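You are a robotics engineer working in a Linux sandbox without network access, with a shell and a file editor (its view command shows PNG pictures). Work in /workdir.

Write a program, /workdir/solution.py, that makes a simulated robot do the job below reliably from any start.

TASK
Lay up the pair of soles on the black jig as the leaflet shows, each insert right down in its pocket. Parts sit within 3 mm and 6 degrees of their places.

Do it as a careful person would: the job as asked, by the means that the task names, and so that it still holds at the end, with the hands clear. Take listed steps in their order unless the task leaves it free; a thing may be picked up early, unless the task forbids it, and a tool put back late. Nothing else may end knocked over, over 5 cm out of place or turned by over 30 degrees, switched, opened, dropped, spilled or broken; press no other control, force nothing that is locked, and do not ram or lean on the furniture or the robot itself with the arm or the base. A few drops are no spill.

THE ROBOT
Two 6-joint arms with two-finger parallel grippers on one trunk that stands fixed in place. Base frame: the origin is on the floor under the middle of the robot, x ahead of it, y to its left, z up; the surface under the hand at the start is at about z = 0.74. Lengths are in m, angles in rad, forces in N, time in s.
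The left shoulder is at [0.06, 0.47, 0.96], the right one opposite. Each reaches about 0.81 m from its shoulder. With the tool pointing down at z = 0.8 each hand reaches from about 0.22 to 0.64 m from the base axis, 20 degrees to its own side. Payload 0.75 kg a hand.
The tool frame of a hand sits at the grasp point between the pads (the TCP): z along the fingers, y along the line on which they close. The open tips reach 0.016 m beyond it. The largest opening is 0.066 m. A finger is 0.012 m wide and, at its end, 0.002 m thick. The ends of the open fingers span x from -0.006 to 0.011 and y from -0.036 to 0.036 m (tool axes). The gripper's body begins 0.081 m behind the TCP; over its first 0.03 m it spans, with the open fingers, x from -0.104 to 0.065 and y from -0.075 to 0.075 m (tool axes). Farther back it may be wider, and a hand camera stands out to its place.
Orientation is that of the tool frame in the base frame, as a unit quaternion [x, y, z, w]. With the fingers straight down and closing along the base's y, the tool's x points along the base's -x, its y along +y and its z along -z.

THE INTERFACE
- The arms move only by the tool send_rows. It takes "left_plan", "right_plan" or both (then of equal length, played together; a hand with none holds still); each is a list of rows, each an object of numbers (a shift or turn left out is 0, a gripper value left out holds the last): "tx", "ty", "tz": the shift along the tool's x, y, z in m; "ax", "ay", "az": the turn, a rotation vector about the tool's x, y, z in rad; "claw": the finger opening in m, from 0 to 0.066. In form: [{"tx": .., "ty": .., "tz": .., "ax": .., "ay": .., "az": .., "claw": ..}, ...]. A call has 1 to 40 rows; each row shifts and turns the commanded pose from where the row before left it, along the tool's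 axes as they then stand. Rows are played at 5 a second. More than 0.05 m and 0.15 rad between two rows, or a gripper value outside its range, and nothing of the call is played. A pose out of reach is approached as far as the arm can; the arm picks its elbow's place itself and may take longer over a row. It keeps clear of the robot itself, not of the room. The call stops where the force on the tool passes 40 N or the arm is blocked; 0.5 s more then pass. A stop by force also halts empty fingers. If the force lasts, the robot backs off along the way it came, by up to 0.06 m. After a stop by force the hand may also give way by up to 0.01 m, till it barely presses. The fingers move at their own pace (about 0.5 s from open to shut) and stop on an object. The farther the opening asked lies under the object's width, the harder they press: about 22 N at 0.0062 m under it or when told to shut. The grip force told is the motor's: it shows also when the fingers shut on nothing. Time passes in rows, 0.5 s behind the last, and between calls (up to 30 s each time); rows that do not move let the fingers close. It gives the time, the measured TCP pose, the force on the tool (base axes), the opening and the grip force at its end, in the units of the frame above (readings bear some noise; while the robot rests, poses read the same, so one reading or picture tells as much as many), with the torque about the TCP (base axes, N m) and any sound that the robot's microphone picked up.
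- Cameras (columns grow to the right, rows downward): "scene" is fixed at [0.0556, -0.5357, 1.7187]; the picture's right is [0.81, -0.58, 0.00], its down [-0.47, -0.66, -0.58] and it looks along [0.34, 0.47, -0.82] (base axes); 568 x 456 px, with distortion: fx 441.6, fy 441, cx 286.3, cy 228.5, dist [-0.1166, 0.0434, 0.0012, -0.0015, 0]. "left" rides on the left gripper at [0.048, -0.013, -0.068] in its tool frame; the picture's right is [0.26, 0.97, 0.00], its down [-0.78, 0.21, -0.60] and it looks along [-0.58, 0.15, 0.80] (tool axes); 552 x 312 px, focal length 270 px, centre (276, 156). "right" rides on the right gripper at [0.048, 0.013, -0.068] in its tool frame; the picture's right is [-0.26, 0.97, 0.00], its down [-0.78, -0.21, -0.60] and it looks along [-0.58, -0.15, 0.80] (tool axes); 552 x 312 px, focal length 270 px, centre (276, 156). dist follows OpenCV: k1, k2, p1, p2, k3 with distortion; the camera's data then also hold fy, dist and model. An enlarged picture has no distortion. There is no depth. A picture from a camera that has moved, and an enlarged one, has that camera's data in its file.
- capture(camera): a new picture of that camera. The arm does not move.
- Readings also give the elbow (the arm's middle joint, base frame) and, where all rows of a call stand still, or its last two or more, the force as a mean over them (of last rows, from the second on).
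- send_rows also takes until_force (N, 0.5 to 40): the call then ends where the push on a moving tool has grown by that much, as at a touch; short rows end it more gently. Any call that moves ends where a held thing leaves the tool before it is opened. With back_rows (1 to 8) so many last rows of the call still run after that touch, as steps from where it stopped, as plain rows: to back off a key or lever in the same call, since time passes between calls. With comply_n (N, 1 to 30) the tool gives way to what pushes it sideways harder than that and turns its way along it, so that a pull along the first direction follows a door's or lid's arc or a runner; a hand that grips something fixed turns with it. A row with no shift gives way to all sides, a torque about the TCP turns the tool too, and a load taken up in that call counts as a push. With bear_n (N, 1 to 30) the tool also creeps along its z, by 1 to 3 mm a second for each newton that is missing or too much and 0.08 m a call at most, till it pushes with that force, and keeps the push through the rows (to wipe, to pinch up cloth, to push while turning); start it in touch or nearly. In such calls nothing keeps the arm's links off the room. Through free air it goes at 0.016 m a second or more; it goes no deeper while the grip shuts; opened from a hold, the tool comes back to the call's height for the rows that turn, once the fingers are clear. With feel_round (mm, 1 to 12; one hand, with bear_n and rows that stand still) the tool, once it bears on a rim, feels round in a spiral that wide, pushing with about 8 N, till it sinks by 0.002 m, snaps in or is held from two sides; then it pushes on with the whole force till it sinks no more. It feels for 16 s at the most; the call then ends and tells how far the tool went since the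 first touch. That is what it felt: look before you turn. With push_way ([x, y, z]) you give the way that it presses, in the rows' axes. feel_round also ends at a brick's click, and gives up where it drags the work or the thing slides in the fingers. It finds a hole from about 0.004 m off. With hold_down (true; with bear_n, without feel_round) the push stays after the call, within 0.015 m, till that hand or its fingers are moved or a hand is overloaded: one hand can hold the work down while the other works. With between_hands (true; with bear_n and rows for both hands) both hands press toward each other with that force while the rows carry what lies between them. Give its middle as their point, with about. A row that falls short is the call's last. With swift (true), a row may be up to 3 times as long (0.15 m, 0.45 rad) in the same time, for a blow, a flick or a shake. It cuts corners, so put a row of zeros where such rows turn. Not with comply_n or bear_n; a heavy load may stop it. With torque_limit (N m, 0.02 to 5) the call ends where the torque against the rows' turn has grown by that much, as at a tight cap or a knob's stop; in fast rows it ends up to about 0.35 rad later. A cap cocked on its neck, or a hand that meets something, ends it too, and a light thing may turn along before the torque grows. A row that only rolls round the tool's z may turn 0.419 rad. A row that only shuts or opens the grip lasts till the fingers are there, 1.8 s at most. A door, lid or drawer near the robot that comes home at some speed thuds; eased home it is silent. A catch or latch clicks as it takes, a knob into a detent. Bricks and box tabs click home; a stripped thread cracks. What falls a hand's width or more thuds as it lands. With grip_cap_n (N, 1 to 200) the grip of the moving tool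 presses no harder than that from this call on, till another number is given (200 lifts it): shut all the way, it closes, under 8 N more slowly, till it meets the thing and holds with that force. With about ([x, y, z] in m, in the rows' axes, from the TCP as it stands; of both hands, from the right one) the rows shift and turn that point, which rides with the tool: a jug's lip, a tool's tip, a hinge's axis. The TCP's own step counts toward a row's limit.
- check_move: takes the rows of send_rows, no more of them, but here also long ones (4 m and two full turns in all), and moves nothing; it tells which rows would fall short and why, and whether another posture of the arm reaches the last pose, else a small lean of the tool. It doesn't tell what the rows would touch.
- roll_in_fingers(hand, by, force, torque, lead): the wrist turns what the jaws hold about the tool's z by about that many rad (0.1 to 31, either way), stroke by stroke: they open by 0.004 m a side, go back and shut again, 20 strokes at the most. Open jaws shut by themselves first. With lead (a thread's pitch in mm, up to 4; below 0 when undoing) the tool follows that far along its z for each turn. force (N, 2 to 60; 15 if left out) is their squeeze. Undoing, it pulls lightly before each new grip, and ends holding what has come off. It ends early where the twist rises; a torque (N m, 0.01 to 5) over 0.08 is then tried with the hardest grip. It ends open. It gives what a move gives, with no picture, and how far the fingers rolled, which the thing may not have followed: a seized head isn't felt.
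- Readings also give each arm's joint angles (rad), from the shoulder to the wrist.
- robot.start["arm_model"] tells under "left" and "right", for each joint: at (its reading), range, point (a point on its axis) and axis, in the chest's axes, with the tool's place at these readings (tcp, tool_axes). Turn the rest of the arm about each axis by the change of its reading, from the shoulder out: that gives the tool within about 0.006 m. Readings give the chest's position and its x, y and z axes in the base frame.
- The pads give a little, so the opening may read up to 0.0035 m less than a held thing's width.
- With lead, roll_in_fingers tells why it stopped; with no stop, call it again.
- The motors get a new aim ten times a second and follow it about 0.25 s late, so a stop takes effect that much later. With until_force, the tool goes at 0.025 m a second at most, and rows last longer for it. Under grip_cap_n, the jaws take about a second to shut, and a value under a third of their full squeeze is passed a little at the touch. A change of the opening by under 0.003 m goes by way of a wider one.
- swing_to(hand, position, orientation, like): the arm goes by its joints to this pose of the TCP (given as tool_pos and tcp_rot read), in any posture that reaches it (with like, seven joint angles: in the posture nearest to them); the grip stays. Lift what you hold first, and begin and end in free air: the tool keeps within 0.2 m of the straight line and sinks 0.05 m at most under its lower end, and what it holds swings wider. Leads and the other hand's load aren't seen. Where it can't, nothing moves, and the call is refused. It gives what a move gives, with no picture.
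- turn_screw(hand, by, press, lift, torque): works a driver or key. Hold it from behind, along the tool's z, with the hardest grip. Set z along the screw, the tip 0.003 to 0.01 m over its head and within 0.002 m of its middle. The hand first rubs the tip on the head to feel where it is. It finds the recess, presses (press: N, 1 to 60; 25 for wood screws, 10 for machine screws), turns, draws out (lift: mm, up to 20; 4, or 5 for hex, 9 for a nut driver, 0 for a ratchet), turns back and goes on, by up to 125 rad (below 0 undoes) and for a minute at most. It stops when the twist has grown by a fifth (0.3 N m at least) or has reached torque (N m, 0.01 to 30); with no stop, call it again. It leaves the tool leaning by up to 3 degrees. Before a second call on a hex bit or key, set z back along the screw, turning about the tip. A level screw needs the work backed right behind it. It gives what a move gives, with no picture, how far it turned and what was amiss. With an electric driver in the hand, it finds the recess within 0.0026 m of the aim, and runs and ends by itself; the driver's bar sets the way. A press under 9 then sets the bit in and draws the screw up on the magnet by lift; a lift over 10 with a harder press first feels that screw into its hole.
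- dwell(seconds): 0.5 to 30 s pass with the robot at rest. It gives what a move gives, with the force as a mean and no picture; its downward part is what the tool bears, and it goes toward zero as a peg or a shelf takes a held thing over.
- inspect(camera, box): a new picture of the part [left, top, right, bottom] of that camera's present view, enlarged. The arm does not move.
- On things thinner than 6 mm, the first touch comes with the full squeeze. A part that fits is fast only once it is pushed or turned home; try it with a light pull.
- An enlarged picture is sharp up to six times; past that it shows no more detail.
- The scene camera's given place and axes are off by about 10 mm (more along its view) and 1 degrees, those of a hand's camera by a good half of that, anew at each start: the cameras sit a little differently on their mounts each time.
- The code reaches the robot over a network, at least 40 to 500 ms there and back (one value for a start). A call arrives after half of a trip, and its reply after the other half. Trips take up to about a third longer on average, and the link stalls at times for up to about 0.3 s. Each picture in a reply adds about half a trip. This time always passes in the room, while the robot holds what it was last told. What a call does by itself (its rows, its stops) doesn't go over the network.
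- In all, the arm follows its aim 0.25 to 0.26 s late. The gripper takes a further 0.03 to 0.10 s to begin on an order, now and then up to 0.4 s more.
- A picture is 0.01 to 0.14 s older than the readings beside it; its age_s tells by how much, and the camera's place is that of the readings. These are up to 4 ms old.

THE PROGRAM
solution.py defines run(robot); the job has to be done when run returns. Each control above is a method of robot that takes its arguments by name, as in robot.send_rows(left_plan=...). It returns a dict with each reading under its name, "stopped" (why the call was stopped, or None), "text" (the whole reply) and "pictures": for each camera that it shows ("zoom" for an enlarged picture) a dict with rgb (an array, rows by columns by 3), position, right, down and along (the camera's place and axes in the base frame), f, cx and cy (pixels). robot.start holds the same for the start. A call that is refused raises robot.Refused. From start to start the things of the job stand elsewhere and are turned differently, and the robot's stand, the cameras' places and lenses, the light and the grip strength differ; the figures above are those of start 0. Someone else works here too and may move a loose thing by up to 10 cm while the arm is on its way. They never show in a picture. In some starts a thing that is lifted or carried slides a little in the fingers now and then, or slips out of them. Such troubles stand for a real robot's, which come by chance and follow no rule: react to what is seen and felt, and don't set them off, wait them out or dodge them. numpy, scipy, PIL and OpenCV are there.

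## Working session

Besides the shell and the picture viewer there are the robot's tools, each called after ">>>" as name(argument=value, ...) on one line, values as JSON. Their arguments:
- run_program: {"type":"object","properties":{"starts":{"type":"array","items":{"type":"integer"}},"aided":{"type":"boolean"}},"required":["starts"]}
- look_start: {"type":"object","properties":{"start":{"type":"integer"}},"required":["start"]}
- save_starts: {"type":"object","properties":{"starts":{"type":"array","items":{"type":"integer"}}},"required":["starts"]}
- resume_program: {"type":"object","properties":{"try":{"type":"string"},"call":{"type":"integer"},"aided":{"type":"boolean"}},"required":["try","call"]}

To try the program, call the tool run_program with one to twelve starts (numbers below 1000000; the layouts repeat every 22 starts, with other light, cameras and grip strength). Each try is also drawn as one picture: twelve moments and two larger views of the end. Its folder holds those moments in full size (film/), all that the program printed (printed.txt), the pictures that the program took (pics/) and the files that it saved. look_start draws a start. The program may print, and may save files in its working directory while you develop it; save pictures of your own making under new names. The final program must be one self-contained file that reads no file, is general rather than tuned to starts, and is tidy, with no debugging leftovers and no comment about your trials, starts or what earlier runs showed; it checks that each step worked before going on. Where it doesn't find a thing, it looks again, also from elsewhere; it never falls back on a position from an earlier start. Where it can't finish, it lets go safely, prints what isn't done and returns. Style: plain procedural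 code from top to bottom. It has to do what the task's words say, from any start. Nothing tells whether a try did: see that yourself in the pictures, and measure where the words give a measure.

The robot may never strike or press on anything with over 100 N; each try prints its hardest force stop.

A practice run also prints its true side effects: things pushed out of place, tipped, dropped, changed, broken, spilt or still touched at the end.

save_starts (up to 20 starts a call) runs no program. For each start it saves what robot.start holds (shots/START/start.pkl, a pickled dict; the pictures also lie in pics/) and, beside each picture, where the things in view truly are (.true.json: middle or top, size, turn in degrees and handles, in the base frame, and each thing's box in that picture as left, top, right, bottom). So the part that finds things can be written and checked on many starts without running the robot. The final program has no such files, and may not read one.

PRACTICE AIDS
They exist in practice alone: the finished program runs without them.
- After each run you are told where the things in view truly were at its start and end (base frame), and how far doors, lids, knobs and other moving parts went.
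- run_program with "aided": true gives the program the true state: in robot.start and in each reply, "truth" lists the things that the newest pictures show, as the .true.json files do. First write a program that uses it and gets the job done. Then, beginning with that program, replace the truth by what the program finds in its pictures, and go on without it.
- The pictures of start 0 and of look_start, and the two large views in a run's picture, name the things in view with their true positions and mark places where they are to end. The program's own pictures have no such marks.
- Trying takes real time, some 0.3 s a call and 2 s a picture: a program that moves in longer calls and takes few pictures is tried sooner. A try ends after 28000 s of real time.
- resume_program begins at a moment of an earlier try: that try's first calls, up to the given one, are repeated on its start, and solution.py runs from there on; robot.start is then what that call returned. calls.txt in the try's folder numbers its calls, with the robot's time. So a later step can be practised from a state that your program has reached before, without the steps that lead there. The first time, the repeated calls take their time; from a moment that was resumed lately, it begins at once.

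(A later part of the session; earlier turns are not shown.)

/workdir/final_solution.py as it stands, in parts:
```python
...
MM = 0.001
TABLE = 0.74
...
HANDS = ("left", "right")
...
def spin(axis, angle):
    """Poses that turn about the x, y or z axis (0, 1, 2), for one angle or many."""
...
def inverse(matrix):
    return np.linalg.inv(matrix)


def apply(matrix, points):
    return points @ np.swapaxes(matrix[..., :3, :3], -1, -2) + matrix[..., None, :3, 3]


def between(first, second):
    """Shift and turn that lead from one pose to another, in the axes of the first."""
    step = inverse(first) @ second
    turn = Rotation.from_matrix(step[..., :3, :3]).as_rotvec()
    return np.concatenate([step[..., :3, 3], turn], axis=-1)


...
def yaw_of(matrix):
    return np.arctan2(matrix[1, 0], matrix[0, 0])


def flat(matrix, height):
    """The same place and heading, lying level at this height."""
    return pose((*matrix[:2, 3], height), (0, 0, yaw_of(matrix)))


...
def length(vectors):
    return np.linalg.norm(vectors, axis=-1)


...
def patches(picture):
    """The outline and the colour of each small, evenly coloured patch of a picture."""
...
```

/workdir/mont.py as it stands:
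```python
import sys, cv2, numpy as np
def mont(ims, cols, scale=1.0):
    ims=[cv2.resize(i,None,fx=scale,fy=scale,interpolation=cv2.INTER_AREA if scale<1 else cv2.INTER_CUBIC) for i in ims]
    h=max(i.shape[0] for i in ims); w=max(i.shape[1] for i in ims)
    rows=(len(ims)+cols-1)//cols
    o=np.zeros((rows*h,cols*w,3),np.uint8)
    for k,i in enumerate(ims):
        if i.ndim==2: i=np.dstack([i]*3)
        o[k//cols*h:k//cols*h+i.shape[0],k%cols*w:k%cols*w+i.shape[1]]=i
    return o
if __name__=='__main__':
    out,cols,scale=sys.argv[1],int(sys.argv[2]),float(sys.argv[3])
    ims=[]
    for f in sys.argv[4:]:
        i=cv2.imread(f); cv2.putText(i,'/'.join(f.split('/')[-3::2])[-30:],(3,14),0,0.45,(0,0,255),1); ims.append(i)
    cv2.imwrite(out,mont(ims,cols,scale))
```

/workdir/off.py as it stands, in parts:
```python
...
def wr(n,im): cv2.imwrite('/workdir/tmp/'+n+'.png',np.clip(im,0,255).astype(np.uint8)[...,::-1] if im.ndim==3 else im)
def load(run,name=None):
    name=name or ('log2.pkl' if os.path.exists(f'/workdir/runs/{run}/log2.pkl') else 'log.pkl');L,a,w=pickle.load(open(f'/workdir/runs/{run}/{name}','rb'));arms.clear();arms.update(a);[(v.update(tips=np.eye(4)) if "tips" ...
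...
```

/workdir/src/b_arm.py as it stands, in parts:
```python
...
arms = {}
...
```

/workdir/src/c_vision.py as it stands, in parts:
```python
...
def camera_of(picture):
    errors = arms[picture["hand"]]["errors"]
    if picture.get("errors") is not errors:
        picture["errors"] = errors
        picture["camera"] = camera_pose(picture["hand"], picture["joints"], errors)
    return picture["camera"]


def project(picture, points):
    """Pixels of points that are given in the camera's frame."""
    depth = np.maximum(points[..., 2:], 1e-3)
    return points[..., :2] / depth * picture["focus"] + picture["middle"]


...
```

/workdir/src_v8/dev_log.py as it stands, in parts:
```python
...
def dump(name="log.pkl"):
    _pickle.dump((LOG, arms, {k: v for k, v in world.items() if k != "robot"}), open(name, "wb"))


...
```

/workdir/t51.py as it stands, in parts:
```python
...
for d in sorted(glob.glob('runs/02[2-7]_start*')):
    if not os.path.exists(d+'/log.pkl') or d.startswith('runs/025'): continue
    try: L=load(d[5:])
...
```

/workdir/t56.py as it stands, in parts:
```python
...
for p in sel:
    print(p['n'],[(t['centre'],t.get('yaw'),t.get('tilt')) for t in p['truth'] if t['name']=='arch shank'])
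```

View /workdir/tmp/m.png

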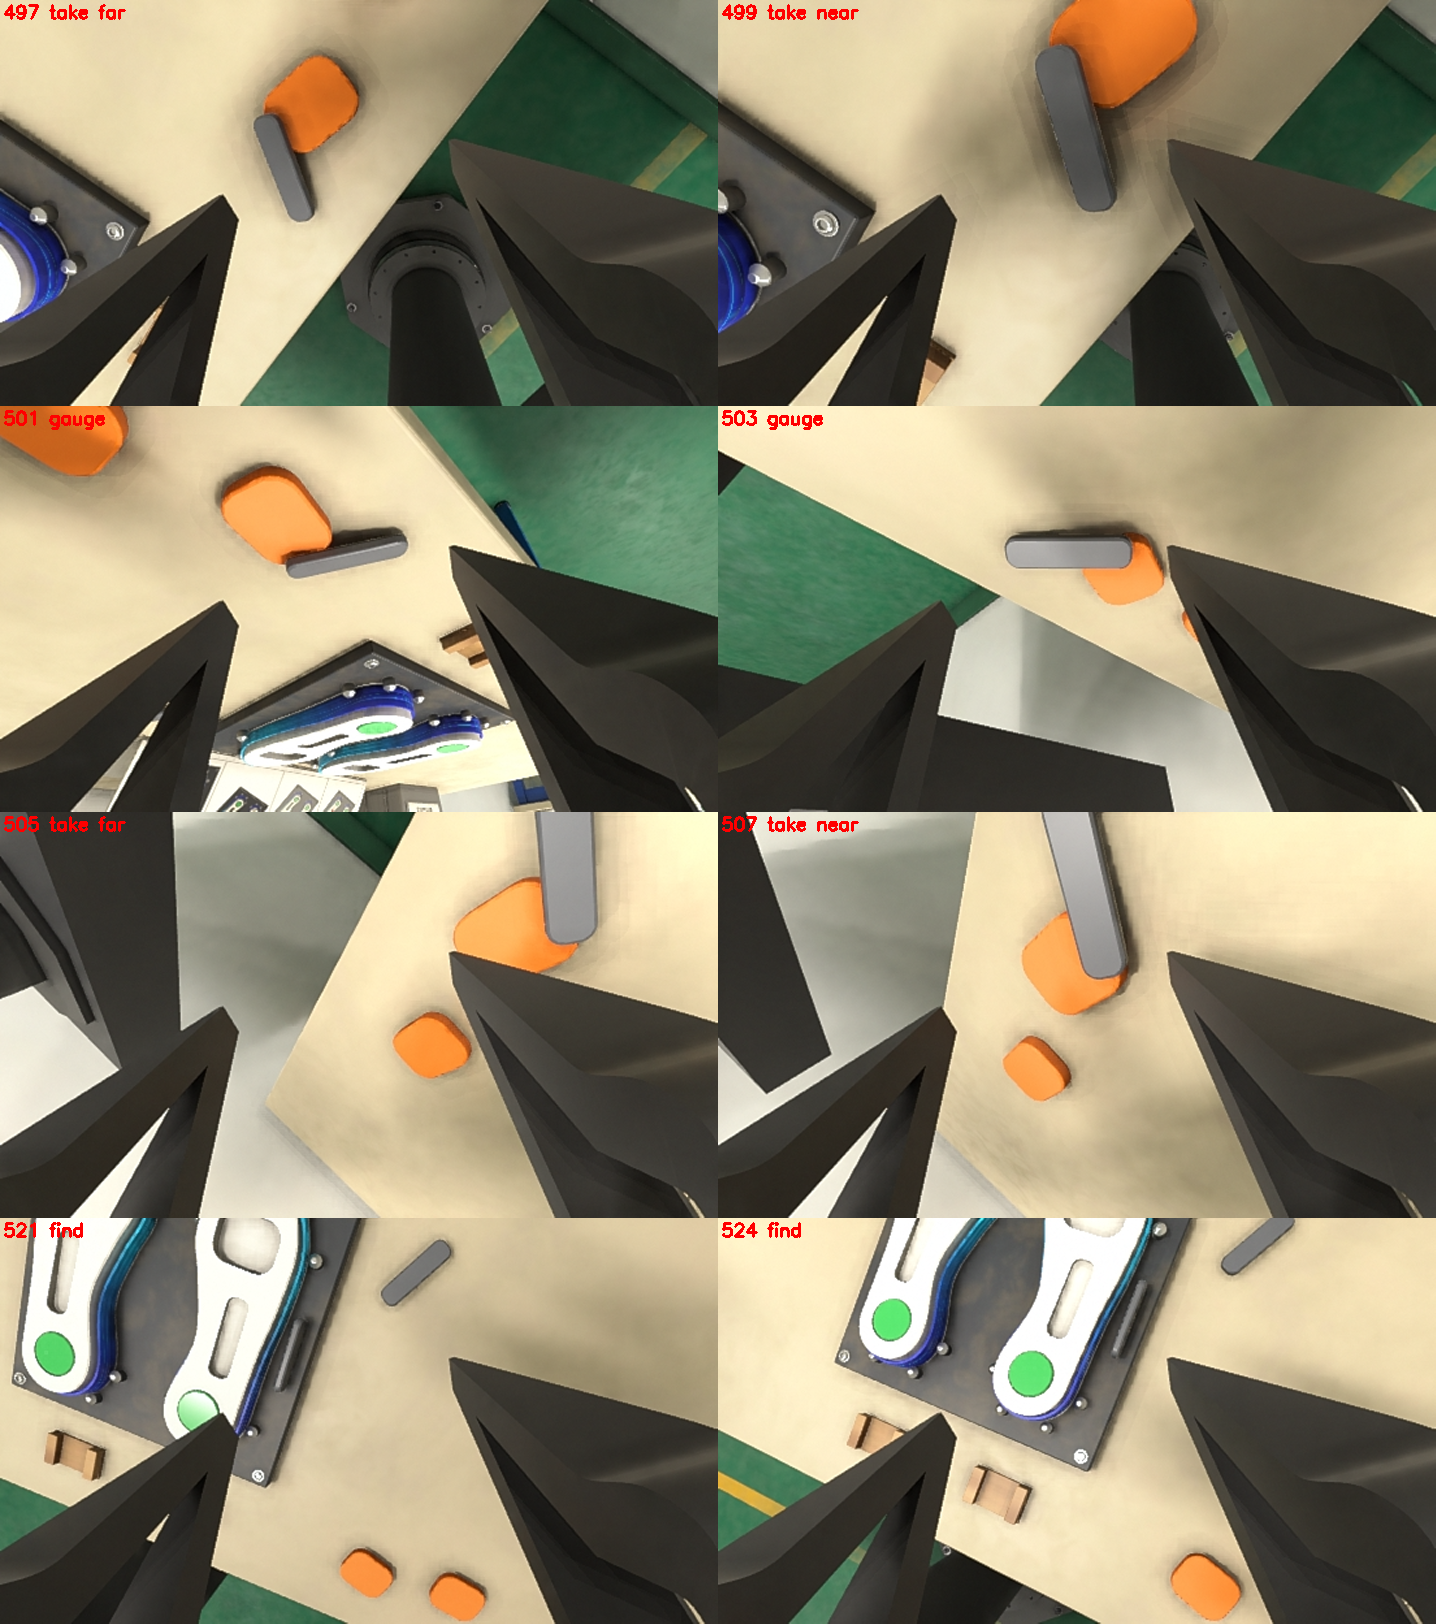

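```bash
cd /workdir && grep gauge runs/032_start47/notes.txt | head -1 | sed 's/np.float64//g'; grep -h -A6 "gauge" runs/02[67]_*/notes.txt runs/032*/notes.txt | sed 's/np.float64//g' | grep -E "gauge|gripped|held|DROP|NOT" | cut -c1-420 | head -50
```

```text
264.2   gauge [((0.34), [1.0, -2.0, 15.0, 188.0, 19.0, 31.0]), ((0.39), [1.0, -2.0, 14.0, 150.0, -9.0, 10.0]), ((0.38), [1.0, -2.0, 14.0, 321.0, 54.0, 42.0]), ((0.92), [2.0, 1.0, 9.0, 132.0, 2.0, 24.0]), ((0.93), [2.0, 1.0, 9.0, 120.0, 2.0, 24.0]), ((0.9), [2.0, 1.0, 9.0, 159.0, -4.0, 19.0])] {'centre': [0.547, -0.057, 0.755], 'yaw': 154.0, 'tilt': 0, 'foot_top_z': [0.752, 0.758]}
1230.9   gauge [((0.49), [-1.0, 0.0, 11.0, -108.0, 19.0, -13.0]), ((0.49), [-1.0, 0.0, 11.0, -116.0, 22.0, -10.0]), ((0.49), [-1.0, 0.0, 11.0, -50.0, 14.0, -18.0]), ((0.61), [-1.0, -2.0, 10.0, -165.0, 43.0, 14.0]), ((0.61), [-1.0, -2.0, 10.0, -179.0, 43.0, 13.0]), ((0.61), [-1.0, -2.0, 10.0, -151.0, 44.0, 14.0])] {'centre': [0.332, -0.101, 0.754], 'yaw': -42.0, 'tilt': 3, 'foot_top_z': [0.75, 0.759]}
1249.8   gripped [-0.7408 -0.7125  0.1582] width 15.2 of 16.0
204.6   gauge [((0.42), [-2.0, -3.0, 16.0, 128.0, -43.0, -26.0]), ((0.42), [-2.0, -3.0, 15.0, 88.0, -14.0, -10.0]), ((0.44), [-2.0, -3.0, 15.0, 206.0, 30.0, 23.0]), ((0.97), [-1.0, 0.0, 10.0, 167.0, -28.0, -10.0]), ((0.97), [-1.0, 0.0, 10.0, 149.0, -26.0, -10.0]), ((0.97), [-1.0, 0.0, 10.0, 186.0, -28.0, -10.0])] {'centre': [0.547, -0.057, 0.755], 'yaw': 154.0, 'tilt': 0, 'foot_top_z': [0.752, 0.758]}
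229.3   gripped [-0.4818 -0.1152  0.4629] width 14.4 of 16.0
929.6   gauge [((0.76), [1.0, 1.0, 5.0, 189.0, 148.0, -17.0]), ((0.79), [1.0, 1.0, 5.0, 176.0, 147.0, -14.0]), ((0.65), [1.0, 0.0, 4.0, 238.0, 94.0, 45.0]), ((0.78), [1.0, 2.0, 5.0, 273.0, 145.0, -23.0]), ((0.78), [1.0, 1.0, 5.0, 244.0, 145.0, -20.0]), ((0.78), [1.0, 2.0, 5.0, 289.0, 144.0, -24.0])] {'centre': [0.344, -0.252, 0.749], 'yaw': -39.0, 'tilt': 21, 'foot_top_z': [0.739, 0.758]}
1075.2   gauge [((0.74), [1.0, -1.0, 8.0, -101.0, 300.0, 15.0]), ((0.74), [1.0, -1.0, 8.0, -110.0, 300.0, 16.0]), ((0.75), [1.0, -2.0, 8.0, -27.0, 304.0, -1.0]), ((0.59), [1.0, -7.0, 6.0, -561.0, 278.0, 94.0]), ((0.53), [0.0, -6.0, 7.0, -553.0, 182.0, 135.0]), ((0.51), [1.0, -6.0, 5.0, -514.0, 269.0, 91.0])] {'centre': [0.332, -0.097, 0.752], 'yaw': 42.0, 'tilt': 24, 'foot_top_z': [0.738, 0.766]}
1098.9   gripped [-0.2551  1.01   -1.777 ] width 0.0 of 16.0
1112.8   gauge [((0.4), [5.0, 5.0, 10.0, 36.0, 439.0, 120.0]), ((0.44), [4.0, 5.0, 10.0, -87.0, 432.0, 136.0]), ((0.43), [4.0, 4.0, 11.0, 416.0, 429.0, 11.0]), ((0.35), [-4.0, -0.0, 16.0, -208.0, 371.0, 12.0]), ((0.39), [-4.0, -1.0, 15.0, -378.0, 416.0, 42.0]), ((0.33), [-1.0, -1.0, 15.0, -183.0, 361.0, 30.0])] {'centre': [0.34, -0.112, 0.743], 'yaw': 23.0, 'tilt': 0, 'foot_top_z': [0.74, 0.746]}
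1133.8   gauge [((0.84), [-0.0, 0.0, -1.0, -145.0, -2.0, 4.0]), ((0.84), [-0.0, 0.0, -1.0, -149.0, -2.0, 5.0]), ((0.84), [-0.0, 0.0, -1.0, -140.0, -3.0, 3.0]), ((0.67), [-0.0, -0.0, -1.0, 28.0, 15.0, 1.0]), ((0.67), [-0.0, -1.0, -1.0, 8.0, 16.0, 2.0]), ((0.69), [-0.0, 0.0, -1.0, 64.0, 19.0, 1.0])] {'centre': [0.34, -0.112, 0.743], 'yaw': 23.0, 'tilt': 0, 'foot_top_z': [0.74, 0.746]}
1172.5   gauge [((0.86), [-0.0, 1.0, -1.0, -133.0, -1.0, -4.0]), ((0.86), [-0.0, 1.0, -1.0, -138.0, -0.0, -3.0]), ((0.86), [-0.0, 1.0, -1.0, -128.0, -1.0, -4.0]), ((0.7), [-0.0, -0.0, -1.0, 12.0, 4.0, 3.0]), ((0.7), [-0.0, -0.0, -1.0, -5.0, 4.0, 4.0]), ((0.71), [-0.0, 0.0, -1.0, 34.0, 5.0, 5.0])] {'centre': [0.34, -0.112, 0.743], 'yaw': 23.0, 'tilt': 0, 'foot_top_z': [0.74, 0.746]}
1201.4   gripped [-0.4923  0.2244  0.3201] width 14.9 of 16.0
214.7   gauge [((0.31), [-3.0, -1.0, 15.0, -47.0, 1.0, 36.0]), ((0.31), [-2.0, -1.0, 13.0, -425.0, 12.0, 45.0]), ((0.27), [-3.0, -0.0, 15.0, -18.0, 21.0, 32.0]), ((0.73), [0.0, -1.0, 11.0, -138.0, -17.0, 47.0]), ((0.72), [0.0, -1.0, 11.0, -165.0, -19.0, 48.0]), ((0.74), [0.0, -1.0, 11.0, -113.0, -16.0, 46.0])] {'centre': [0.568, 0.071, 0.755], 'yaw': -170.0, 'tilt': 0, 'foot_top_z': [0.752, 0.758]}
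238.0   gripped [ 1.5562 -0.4254  0.4883] width 15.1 of 16.0
238.3   gauge [((0.47), [2.0, -4.0, 15.0, 162.0, 3.0, 12.0]), ((0.15), [-4.0, -0.0, 20.0, -261.0, 168.0, -47.0]), ((0.39), [1.0, -3.0, 16.0, 349.0, 33.0, 26.0]), ((0.97), [3.0, -0.0, 9.0, 145.0, -19.0, 6.0]), ((0.97), [3.0, -1.0, 10.0, 117.0, -20.0, 7.0]), ((0.96), [3.0, -0.0, 9.0, 160.0, -19.0, 7.0])] {'centre': [0.547, -0.057, 0.755], 'yaw': 154.0, 'tilt': 0, 'foot_top_z': [0.752, 0.758]}
264.8   gripped [-0.0258  0.2738  0.398 ] width 14.8 of 16.0
264.2   gauge [((0.34), [1.0, -2.0, 15.0, 188.0, 19.0, 31.0]), ((0.39), [1.0, -2.0, 14.0, 150.0, -9.0, 10.0]), ((0.38), [1.0, -2.0, 14.0, 321.0, 54.0, 42.0]), ((0.92), [2.0, 1.0, 9.0, 132.0, 2.0, 24.0]), ((0.93), [2.0, 1.0, 9.0, 120.0, 2.0, 24.0]), ((0.9), [2.0, 1.0, 9.0, 159.0, -4.0, 19.0])] {'centre': [0.547, -0.057, 0.755], 'yaw': 154.0, 'tilt': 0, 'foot_top_z': [0.752, 0.758]}
289.6   gripped [-0.0428  0.1038  0.0581] width 14.7 of 16.0
1145.7   gauge [((0.66), [0.0, 0.0, 4.0, -178.0, -82.0, 47.0]), ((0.62), [0.0, 0.0, 4.0, -208.0, -87.0, 38.0]), ((0.75), [-0.0, -1.0, 5.0, -131.0, -138.0, -17.0]), ((0.86), [-0.0, -5.0, 4.0, -588.0, -147.0, -66.0]), ((0.88), [-0.0, -5.0, 4.0, -595.0, -147.0, -67.0]), ((0.84), [-0.0, -5.0, 4.0, -581.0, -146.0, -64.0])] {'centre': [0.344, -0.252, 0.749], 'yaw': -39.0, 'tilt': 21, 'foot_top_z': [0.739, 0.758]}
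1165.3   gripped [ 0.5953 -0.1192 -0.054 ] width 14.9 of 16.0
1346.0   gauge [((0.39), [-4.0, 3.0, 28.0, 272.0, -5.0, -13.0]), ((0.38), [-4.0, 2.0, 27.0, 252.0, -6.0, -9.0]), ((0.39), [-4.0, 4.0, 29.0, 292.0, -7.0, -10.0]), ((0.24), [3.0, -5.0, 35.0, -233.0, -27.0, -5.0]), ((0.18), [-1.0, 2.0, 31.0, -363.0, -19.0, -0.0]), ((0.2), [2.0, -1.0, 34.0, 99.0, -25.0, 3.0])] {'centre': [0.606, -0.228, 0.743], 'yaw': 151.0, 'tilt': 0, 'foot_top_z': [0.74, 0.746]}
227.4   gauge [((0.26), [-5.0, 3.0, 14.0, -191.0, -8.0, -30.0]), ((0.21), [-5.0, 3.0, 14.0, -348.0, -9.0, -33.0]), ((0.19), [-4.0, 4.0, 15.0, -11.0, -39.0, -11.0]), ((0.99), [-2.0, 0.0, 13.0, -119.0, 4.0, -35.0]), ((0.97), [-2.0, 0.0, 13.0, -136.0, 3.0, -35.0]), ((0.99), [-1.0, 1.0, 13.0, -102.0, 3.0, -35.0])] {'centre': [0.541, 0.006, 0.755], 'yaw': 167.0, 'tilt': 0, 'foot_top_z': [0.752, 0.758]}
248.3   gripped [-0.2588 -0.1747 -0.2745] width 14.5 of 16.0
233.2   gauge [((0.36), [-2.0, 1.0, 10.0, 93.0, -4.0, -0.0]), ((0.44), [-1.0, 3.0, 15.0, -213.0, -3.0, 4.0]), ((0.38), [-2.0, 2.0, 10.0, 151.0, -5.0, 3.0]), ((1.0), [-2.0, 2.0, 11.0, 82.0, -3.0, 1.0]), ((1.0), [-2.0, 2.0, 11.0, 79.0, -3.0, 1.0]), ((0.99), [-2.0, 2.0, 11.0, 86.0, -3.0, 1.0])] {'centre': [0.485, -0.05, 0.755], 'yaw': 46.0, 'tilt': 0, 'foot_top_z': [0.752, 0.758]}
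1093.9   gauge [((0.71), [1.0, -2.0, 8.0, -79.0, 301.0, 10.0]), ((0.7), [1.0, -2.0, 8.0, -137.0, 299.0, 21.0]), ((0.71), [1.0, -2.0, 7.0, -73.0, 301.0, 9.0]), ((0.5), [1.0, -1.0, 5.0, -48.0, 289.0, 15.0]), ((0.48), [2.0, -6.0, 6.0, -534.0, 187.0, 137.0]), ((0.53), [0.0, 1.0, 6.0, 168.0, 289.0, -14.0])] {'centre': [0.332, -0.097, 0.752], 'yaw': 42.0, 'tilt': 24, 'foot_top_z': [0.738, 0.766]}
1116.0   gripped [ 1.2059  1.3198 -0.2035] width 14.8 of 16.0
```

```bash
cd /workdir && cat > t57.py <<'E'
from off import *
out=[]
for run in sorted(glob.glob('runs/02[3-7]_*')+glob.glob('runs/032_*')):
    if not os.path.exists(run+'/log.pkl'): continue
    L=load(run[5:])
    G=[p for p in L if p['tag']=='gauge']
    for a,b in zip(G[::2],G[1::2]):
        for p in (a,b): camera_of(p)
        cam=(a['camera'][:3,3]+b['camera'][:3,3])/2
        sh=[q for q in a['parts'] if q['name']=='shank' and q['pose'] is not None]
        def ang(q): 
            u=apply(inverse(a['camera']),q['pose'][None,:3,3])[0]; return np.hypot(u[0],u[1]+0.2*u[2])/u[2] if u[2]>0 else 9
        part=min(sh,key=ang)
        T=[t for t in a['truth']+b['truth'] if t['name']=='arch shank']
        if not T: continue
        t=min(T,key=lambda t:length(np.subtract(t['centre'][:2],part['pose'][:2,3])))
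        out.append(dict(run=run[5:],pics=[{k:v for k,v in p.items() if k not in('parts','truth','patches')} for p in (a,b)],pose=part['pose'],truth=t,arms={h:dict(arms[h]) for h in HANDS}))
        print(len(out)-1,run,a['n'],{k:t.get(k) for k in ('centre','yaw','tilt','foot_top_z')},between(flat(part['pose'],TABLE),part['pose'])*1000,round(np.degrees(yaw_of(part['pose']))))
pickle.dump(out,open('tmp/gauge.pkl','wb'))
E
python t57.py
```

```text
0 runs/026_start10 641 {'centre': [0.332, -0.101, 0.754], 'yaw': -42.0, 'tilt': 3, 'foot_top_z': [0.75, 0.759]} [  0.       0.      11.1628  -0.7295 110.1583   0.0402] 138
1 runs/026_start25 77 {'centre': [0.547, -0.057, 0.755], 'yaw': 154.0, 'tilt': 0, 'foot_top_z': [0.752, 0.758]} [ 0.     -0.     15.1105  0.      0.     -0.    ] -27
2 runs/026_start25 515 {'centre': [0.344, -0.252, 0.749], 'yaw': -39.0, 'tilt': 21, 'foot_top_z': [0.739, 0.758]} [ -0.      -0.       3.8562  -1.9029 125.1964   0.1193] 140
3 runs/026_start9 575 {'centre': [0.332, -0.097, 0.752], 'yaw': 42.0, 'tilt': 24, 'foot_top_z': [0.738, 0.766]} [ -0.       0.       4.4301   0.3623 224.7466  -0.0409] -138
4 runs/026_start9 595 {'centre': [0.34, -0.112, 0.743], 'yaw': 23.0, 'tilt': 0, 'foot_top_z': [0.74, 0.746]} [  0.       0.      12.5269 -49.2044 398.059    9.9266] -139
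5 runs/026_start9 603 {'centre': [0.34, -0.112, 0.743], 'yaw': 23.0, 'tilt': 0, 'foot_top_z': [0.74, 0.746]} [ -0.       0.      -1.3063 -55.0828 150.8451   4.1634] -157
6 runs/026_start9 619 {'centre': [0.34, -0.112, 0.743], 'yaw': 23.0, 'tilt': 0, 'foot_top_z': [0.74, 0.746]} [   0.        0.        0.0905 -145.3238   35.2924    2.5692] -157
7 runs/027_start46 76 {'centre': [0.568, 0.071, 0.755], 'yaw': -170.0, 'tilt': 0, 'foot_top_z': [0.752, 0.758]} [ 0.     -0.     11.4718 -4.9287 90.7559  0.2238] 9
8 runs/027_start47 78 {'centre': [0.547, -0.057, 0.755], 'yaw': 154.0, 'tilt': 0, 'foot_top_z': [0.752, 0.758]} [ 0.     -0.     16.9203 -0.3739 78.8181  0.0147] -28
9 runs/032_start47 78 {'centre': [0.547, -0.057, 0.755], 'yaw': 154.0, 'tilt': 0, 'foot_top_z': [0.752, 0.758]} [ 0.     -0.     15.6114 -1.5984 76.157   0.0609] -28
10 runs/032_start47 501 {'centre': [0.344, -0.252, 0.749], 'yaw': -39.0, 'tilt': 21, 'foot_top_z': [0.739, 0.758]} [  0.       0.       3.6754   0.8623 -91.2064   0.0393] -39
11 runs/032_start47 586 {'centre': [0.606, -0.228, 0.743], 'yaw': 151.0, 'tilt': 0, 'foot_top_z': [0.74, 0.746]} [ 0. -0. 32.  0.  0. -0.] 151
12 runs/032_start52 76 {'centre': [0.541, 0.006, 0.755], 'yaw': 167.0, 'tilt': 0, 'foot_top_z': [0.752, 0.758]} [   0.        0.       10.7248   -2.3826 -123.0058   -0.1467] -11
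13 runs/032_start53 74 {'centre': [0.485, -0.05, 0.755], 'yaw': 46.0, 'tilt': 0, 'foot_top_z': [0.752, 0.758]} [-0.      0.     14.6185  0.      0.     -0.    ] -134
14 runs/032_start53 502 {'centre': [0.332, -0.097, 0.752], 'yaw': 42.0, 'tilt': 24, 'foot_top_z': [0.738, 0.766]} [ -0.       0.       6.9444  -0.038  280.7453   0.0054] -138
```

```bash
cd /workdir && cat > t58.py <<'E'
from off import *
D=pickle.load(open('tmp/gauge.pkl','rb'))
ims=[]
for i in (0,2,3,6,10,14,1,12):
    d=D[i]; arms.update(d['arms']); row=[]
    for p in d['pics']:
        p.pop('errors',None)
        u=project(p,apply(inverse(camera_of(p)),d['pose'][None,:3,3]))[0].astype(int)
        im=cv2.getRectSubPix(p['rgb'],(130,110),(float(u[0]),float(u[1])))
        im=cv2.resize(im,None,fx=3,fy=3,interpolation=cv2.INTER_CUBIC)
        c=apply(inverse(d['pose']),camera_of(p)[None,:3,3])[0]
        cv2.putText(im,f"{i} {np.round(c*1000)}",(3,18),0,.55,(255,0,0),2)
        row.append(im)
    ims.append(np.hstack(row))
wr('m',np.vstack([np.hstack(ims[i:i+2]) for i in range(0,len(ims)-1,2)]))
E
python t58.py
```

```text
(no output)
```

View /workdir/tmp/m.png

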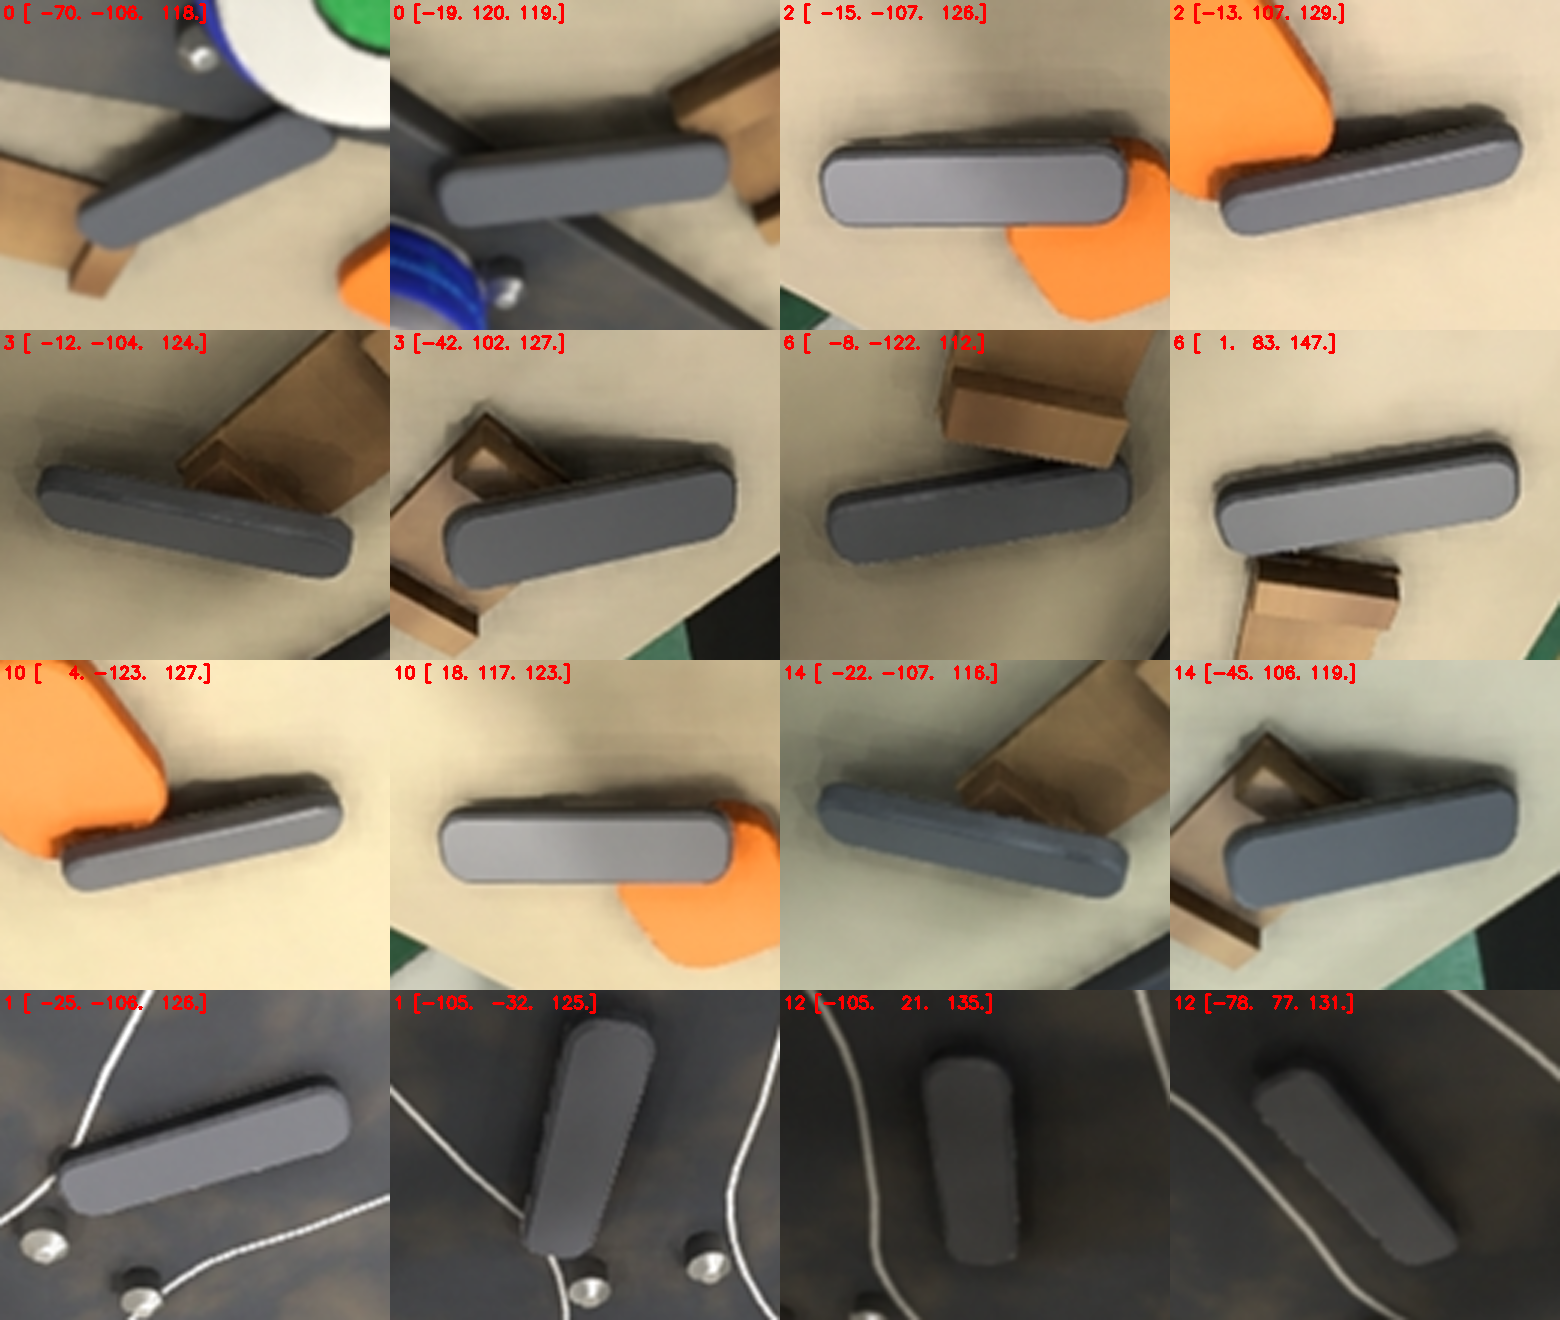

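```bash
cd /workdir && cat > t59.py <<'E'
from off import *
D=pickle.load(open('tmp/gauge.pkl','rb'))
true={0:0,1:0,2:.33,3:-.29,5:0,6:0,7:0,8:0,9:0,10:-.33,12:0,13:0,14:-.29}
for i,r in true.items():
    d=D[i]; arms.update(d['arms']); print(i,'true',r)
    P=d['pose']@spin(0,-between(flat(d['pose'],TABLE),d['pose'])[3])
    for p in d['pics']:
        p.pop('errors',None)
        ic=inverse(camera_of(p))@P; cam=inverse(ic)
        s=''
        for rim,col in patches(p):
            rays=np.c_[rim-p['middle'],np.full(len(rim),p['focus'])]@cam[:3,:3].T
            pts=cam[:2,3]+rays[:,:2]/rays[:,2:]*(0.006-cam[2,3])
            mid,sides,ang=cv2.minAreaRect(np.float32(pts/MM))
            if length(np.array(mid))<16 and 30<max(sides)<75 and min(sides)<25:
                s+=f" | {max(sides):.0f} {min(sides):.1f} a{cv2.contourArea(np.float32(pts/MM))/max(sides):.1f}"
        t=cam[1,3]/cam[2,3]
        print('   ',f"tan {t:.2f} want {14*(np.cos(r)-t*np.sin(r)):.1f}",s)
E
python t59.py
```

```text
0 true 0
    tan -0.90 want 14.0  | 56 9.6 a7.9 | 56 10.2 a8.7 | 57 10.6 a9.2 | 57 10.8 a9.6 | 58 11.4 a10.1 | 59 12.2 a10.6 | 31 5.3 a2.7
    tan 1.01 want 14.0  | 55 10.4 a9.0 | 55 11.0 a9.3 | 56 11.6 a9.8 | 56 12.5 a10.2 | 34 4.5 a2.9 | 37 5.6 a4.0
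1 true 0
    tan -0.84 want 14.0  | 54 10.5 a9.4 | 54 10.8 a9.6 | 54 10.9 a9.8 | 55 11.4 a10.0 | 55 11.7 a10.3 | 55 11.9 a10.7
    tan -0.26 want 14.0  | 39 11.8 a9.3 | 49 11.8 a9.9 | 55 12.0 a10.6 | 55 12.3 a10.9 | 56 12.4 a11.1 | 56 12.8 a11.5
2 true 0.33
    tan -0.84 want 17.1  | 55 13.5 a11.4 | 56 13.6 a12.5 | 56 13.7 a12.7 | 56 13.7 a12.9 | 56 14.6 a13.2 | 57 14.9 a13.6
    tan 0.83 want 9.5  | 56 6.6 a4.8 | 56 7.6 a5.5 | 56 8.0 a6.1 | 57 8.2 a6.4 | 52 1.7 a0.5 | 58 8.6 a7.0 | 56 5.3 a1.0 | 58 8.9 a7.7
3 true -0.29
    tan -0.83 want 10.1  | 57 6.2 a4.5 | 57 7.0 a5.0 | 58 9.0 a5.6 | 58 13.4 a9.9
    tan 0.80 want 16.6  | 56 14.4 a12.5 | 56 14.7 a13.0 | 57 15.1 a13.5 | 57 15.2 a13.6 | 58 16.0 a13.9
5 true 0
    tan -0.79 want 14.0  | 57 11.4 a7.9 | 57 11.9 a9.2 | 57 12.4 a10.1 | 59 12.9 a10.4 | 59 13.6 a11.0
    tan 0.78 want 14.0  | 56 10.4 a9.1 | 56 10.9 a9.5 | 56 11.3 a9.9 | 56 12.0 a10.2
6 true 0
    tan -0.82 want 14.0  | 55 11.6 a7.9 | 55 12.1 a9.1 | 55 12.9 a10.0 | 56 13.2 a10.7 | 56 13.8 a11.3 | 57 14.0 a11.8
    tan 0.77 want 14.0  | 54 10.4 a9.2 | 54 10.8 a9.5 | 54 11.2 a10.0 | 55 11.9 a10.2
7 true 0
    tan -0.03 want 14.0  | 36 11.8 a9.9 | 44 12.1 a10.1 | 61 12.3 a10.9 | 62 12.7 a11.3 | 62 13.1 a11.8
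    tan 0.84 want 14.0  | 58 12.9 a10.0 | 58 13.3 a11.0 | 59 13.7 a11.5 | 59 14.7 a12.0 | 59 18.4 a12.6
8 true 0
    tan -1.00 want 14.0  | 54 9.6 a8.5 | 55 9.9 a8.7 | 55 9.9 a8.9 | 55 10.4 a9.3 | 55 10.8 a9.6 | 56 11.4 a10.1
    tan -0.30 want 14.0  | 33 11.3 a7.9 | 39 11.4 a9.1 | 58 11.8 a10.2 | 59 12.2 a10.4 | 59 12.4 a10.9 | 59 12.9 a11.3
9 true 0
    tan -1.00 want 14.0  | 55 9.6 a8.5 | 55 9.8 a8.8 | 55 10.1 a9.0 | 56 10.4 a9.3 | 56 10.8 a9.6 | 57 11.5 a10.1
    tan -0.30 want 14.0  | 58 11.4 a8.3 | 58 11.9 a10.4 | 59 12.1 a10.7 | 59 12.4 a11.1 | 60 12.7 a11.4
10 true -0.33
    tan -0.97 want 8.8  | 55 5.9 a3.6 | 55 6.5 a4.4 | 56 6.8 a4.8 | 57 7.1 a5.2 | 57 7.8 a5.9 | 56 2.3 a0.7 | 58 8.1 a6.7
    tan 0.95 want 17.6  | 55 13.0 a12.4 | 55 13.0 a12.6 | 55 13.0 a12.6 | 56 14.8 a12.8 | 56 14.8 a13.6 | 42 3.7 a1.7 | 57 16.5 a14.5
12 true 0
    tan 0.16 want 14.0  | 49 11.3 a9.7 | 50 12.1 a10.3 | 50 12.4 a10.7 | 43 4.1 a0.7 | 51 13.8 a11.4 | 51 14.5 a12.4 | 51 14.9 a13.1
    tan 0.59 want 14.0  | 50 11.3 a9.7 | 50 12.0 a10.2 | 50 12.3 a10.7 | 51 13.0 a11.2 | 51 12.1 a1.6 | 51 14.1 a12.0 | 52 14.5 a12.8
13 true 0
    tan -0.85 want 14.0  | 54 12.4 a10.2 | 54 12.9 a11.0 | 55 13.1 a11.7 | 54 13.5 a12.2 | 55 13.7 a12.4
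    tan 0.77 want 14.0  | 54 10.8 a9.5 | 54 10.9 a9.7 | 54 11.2 a9.9 | 54 11.4 a10.2 | 54 11.5 a10.3 | 55 12.0 a10.8
14 true -0.29
    tan -0.92 want 9.7  | 55 6.1 a4.0 | 56 6.7 a4.7 | 56 9.2 a5.3 | 57 12.5 a8.9 | 36 2.6 a1.0 | 57 21.4 a12.3
    tan 0.89 want 17.0  | 55 13.8 a12.5 | 56 14.0 a12.8 | 56 14.4 a13.0 | 57 14.6 a13.3 | 58 15.4 a13.6
```

```bash
cd /workdir; ls shots/0 shots/0/pics; python -c "
import json
d=json.load(open('shots/0/pics/000_scene.true.json'))
for t in (d if isinstance(d,list) else d.get('things',d)): print(t)
" | cut -c1-260
```

```text
shots/0:
pics
start.pkl

shots/0/pics:
000_left.json
000_left.png
000_left.true.json
000_right.json
000_right.png
000_right.true.json
000_scene.json
000_scene.png
000_scene.true.json
{'name': 'left-foot outsole', 'centre': [0.561, 0.161, 0.749], 'size': [0.228, 0.081, 0.019], 'yaw': -1.0, 'tilt': 0, 'foot_top_z': [0.74, 0.759], 'box': [298, 158, 322, 182]}
{'name': 'left-foot midsole', 'centre': [0.531, -0.276, 0.752], 'size': [0.221, 0.074, 0.023], 'yaw': -165.0, 'tilt': 0, 'foot_top_z': [0.74, 0.763], 'box': [354, 256, 414, 326]}
{'name': 'heel cushion', 'centre': [0.321, 0.274, 0.746], 'size': [0.034, 0.034, 0.012], 'yaw': -67.0, 'tilt': 0, 'foot_top_z': [0.74, 0.752], 'box': [191, 187, 203, 198]}
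{'name': 'arch shank', 'centre': [0.49, -0.068, 0.755], 'size': [0.06, 0.016, 0.006], 'yaw': 89.0, 'tilt': 0, 'foot_top_z': [0.752, 0.758], 'box': [313, 234, 327, 250]}
{'name': 'forefoot pad', 'centre': [0.372, -0.249, 0.744], 'size': [0.036, 0.046, 0.009], 'yaw': -166.0, 'tilt': 0, 'foot_top_z': [0.74, 0.749], 'box': [317, 311, 338, 331]}
{'name': 'right-foot outsole', 'centre': [0.518, 0.391, 0.749], 'size': [0.228, 0.081, 0.019], 'yaw': -86.0, 'tilt': 0, 'foot_top_z': [0.74, 0.759], 'box': [207, 117, 260, 162]}
{'name': 'right-foot midsole', 'centre': [0.571, -0.419, 0.752], 'size': [0.221, 0.074, 0.023], 'yaw': 7.0, 'tilt': 0, 'foot_top_z': [0.74, 0.763], 'box': [404, 292, 469, 364]}
{'name': 'heel cushion', 'centre': [0.359, 0.118, 0.746], 'size': [0.034, 0.034, 0.012], 'yaw': 68.0, 'tilt': 0, 'foot_top_z': [0.74, 0.752], 'box': [231, 215, 244, 228]}
{'name': 'arch shank', 'centre': [0.272, 0.129, 0.743], 'size': [0.06, 0.016, 0.006], 'yaw': 101.0, 'tilt': 0, 'foot_top_z': [0.74, 0.746], 'box': [199, 228, 217, 243]}
{'name': 'forefoot pad', 'centre': [0.282, -0.259, 0.744], 'size': [0.036, 0.046, 0.009], 'yaw': -33.0, 'tilt': 0, 'foot_top_z': [0.74, 0.749]}
{'name': 'shank rest', 'centre': [0.298, 0.01, 0.745], 'size': [0.052, 0.032, 0.01], 'yaw': -90.0, 'tilt': 0, 'foot_top_z': [0.74, 0.75], 'box': [230, 250, 251, 272]}
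```

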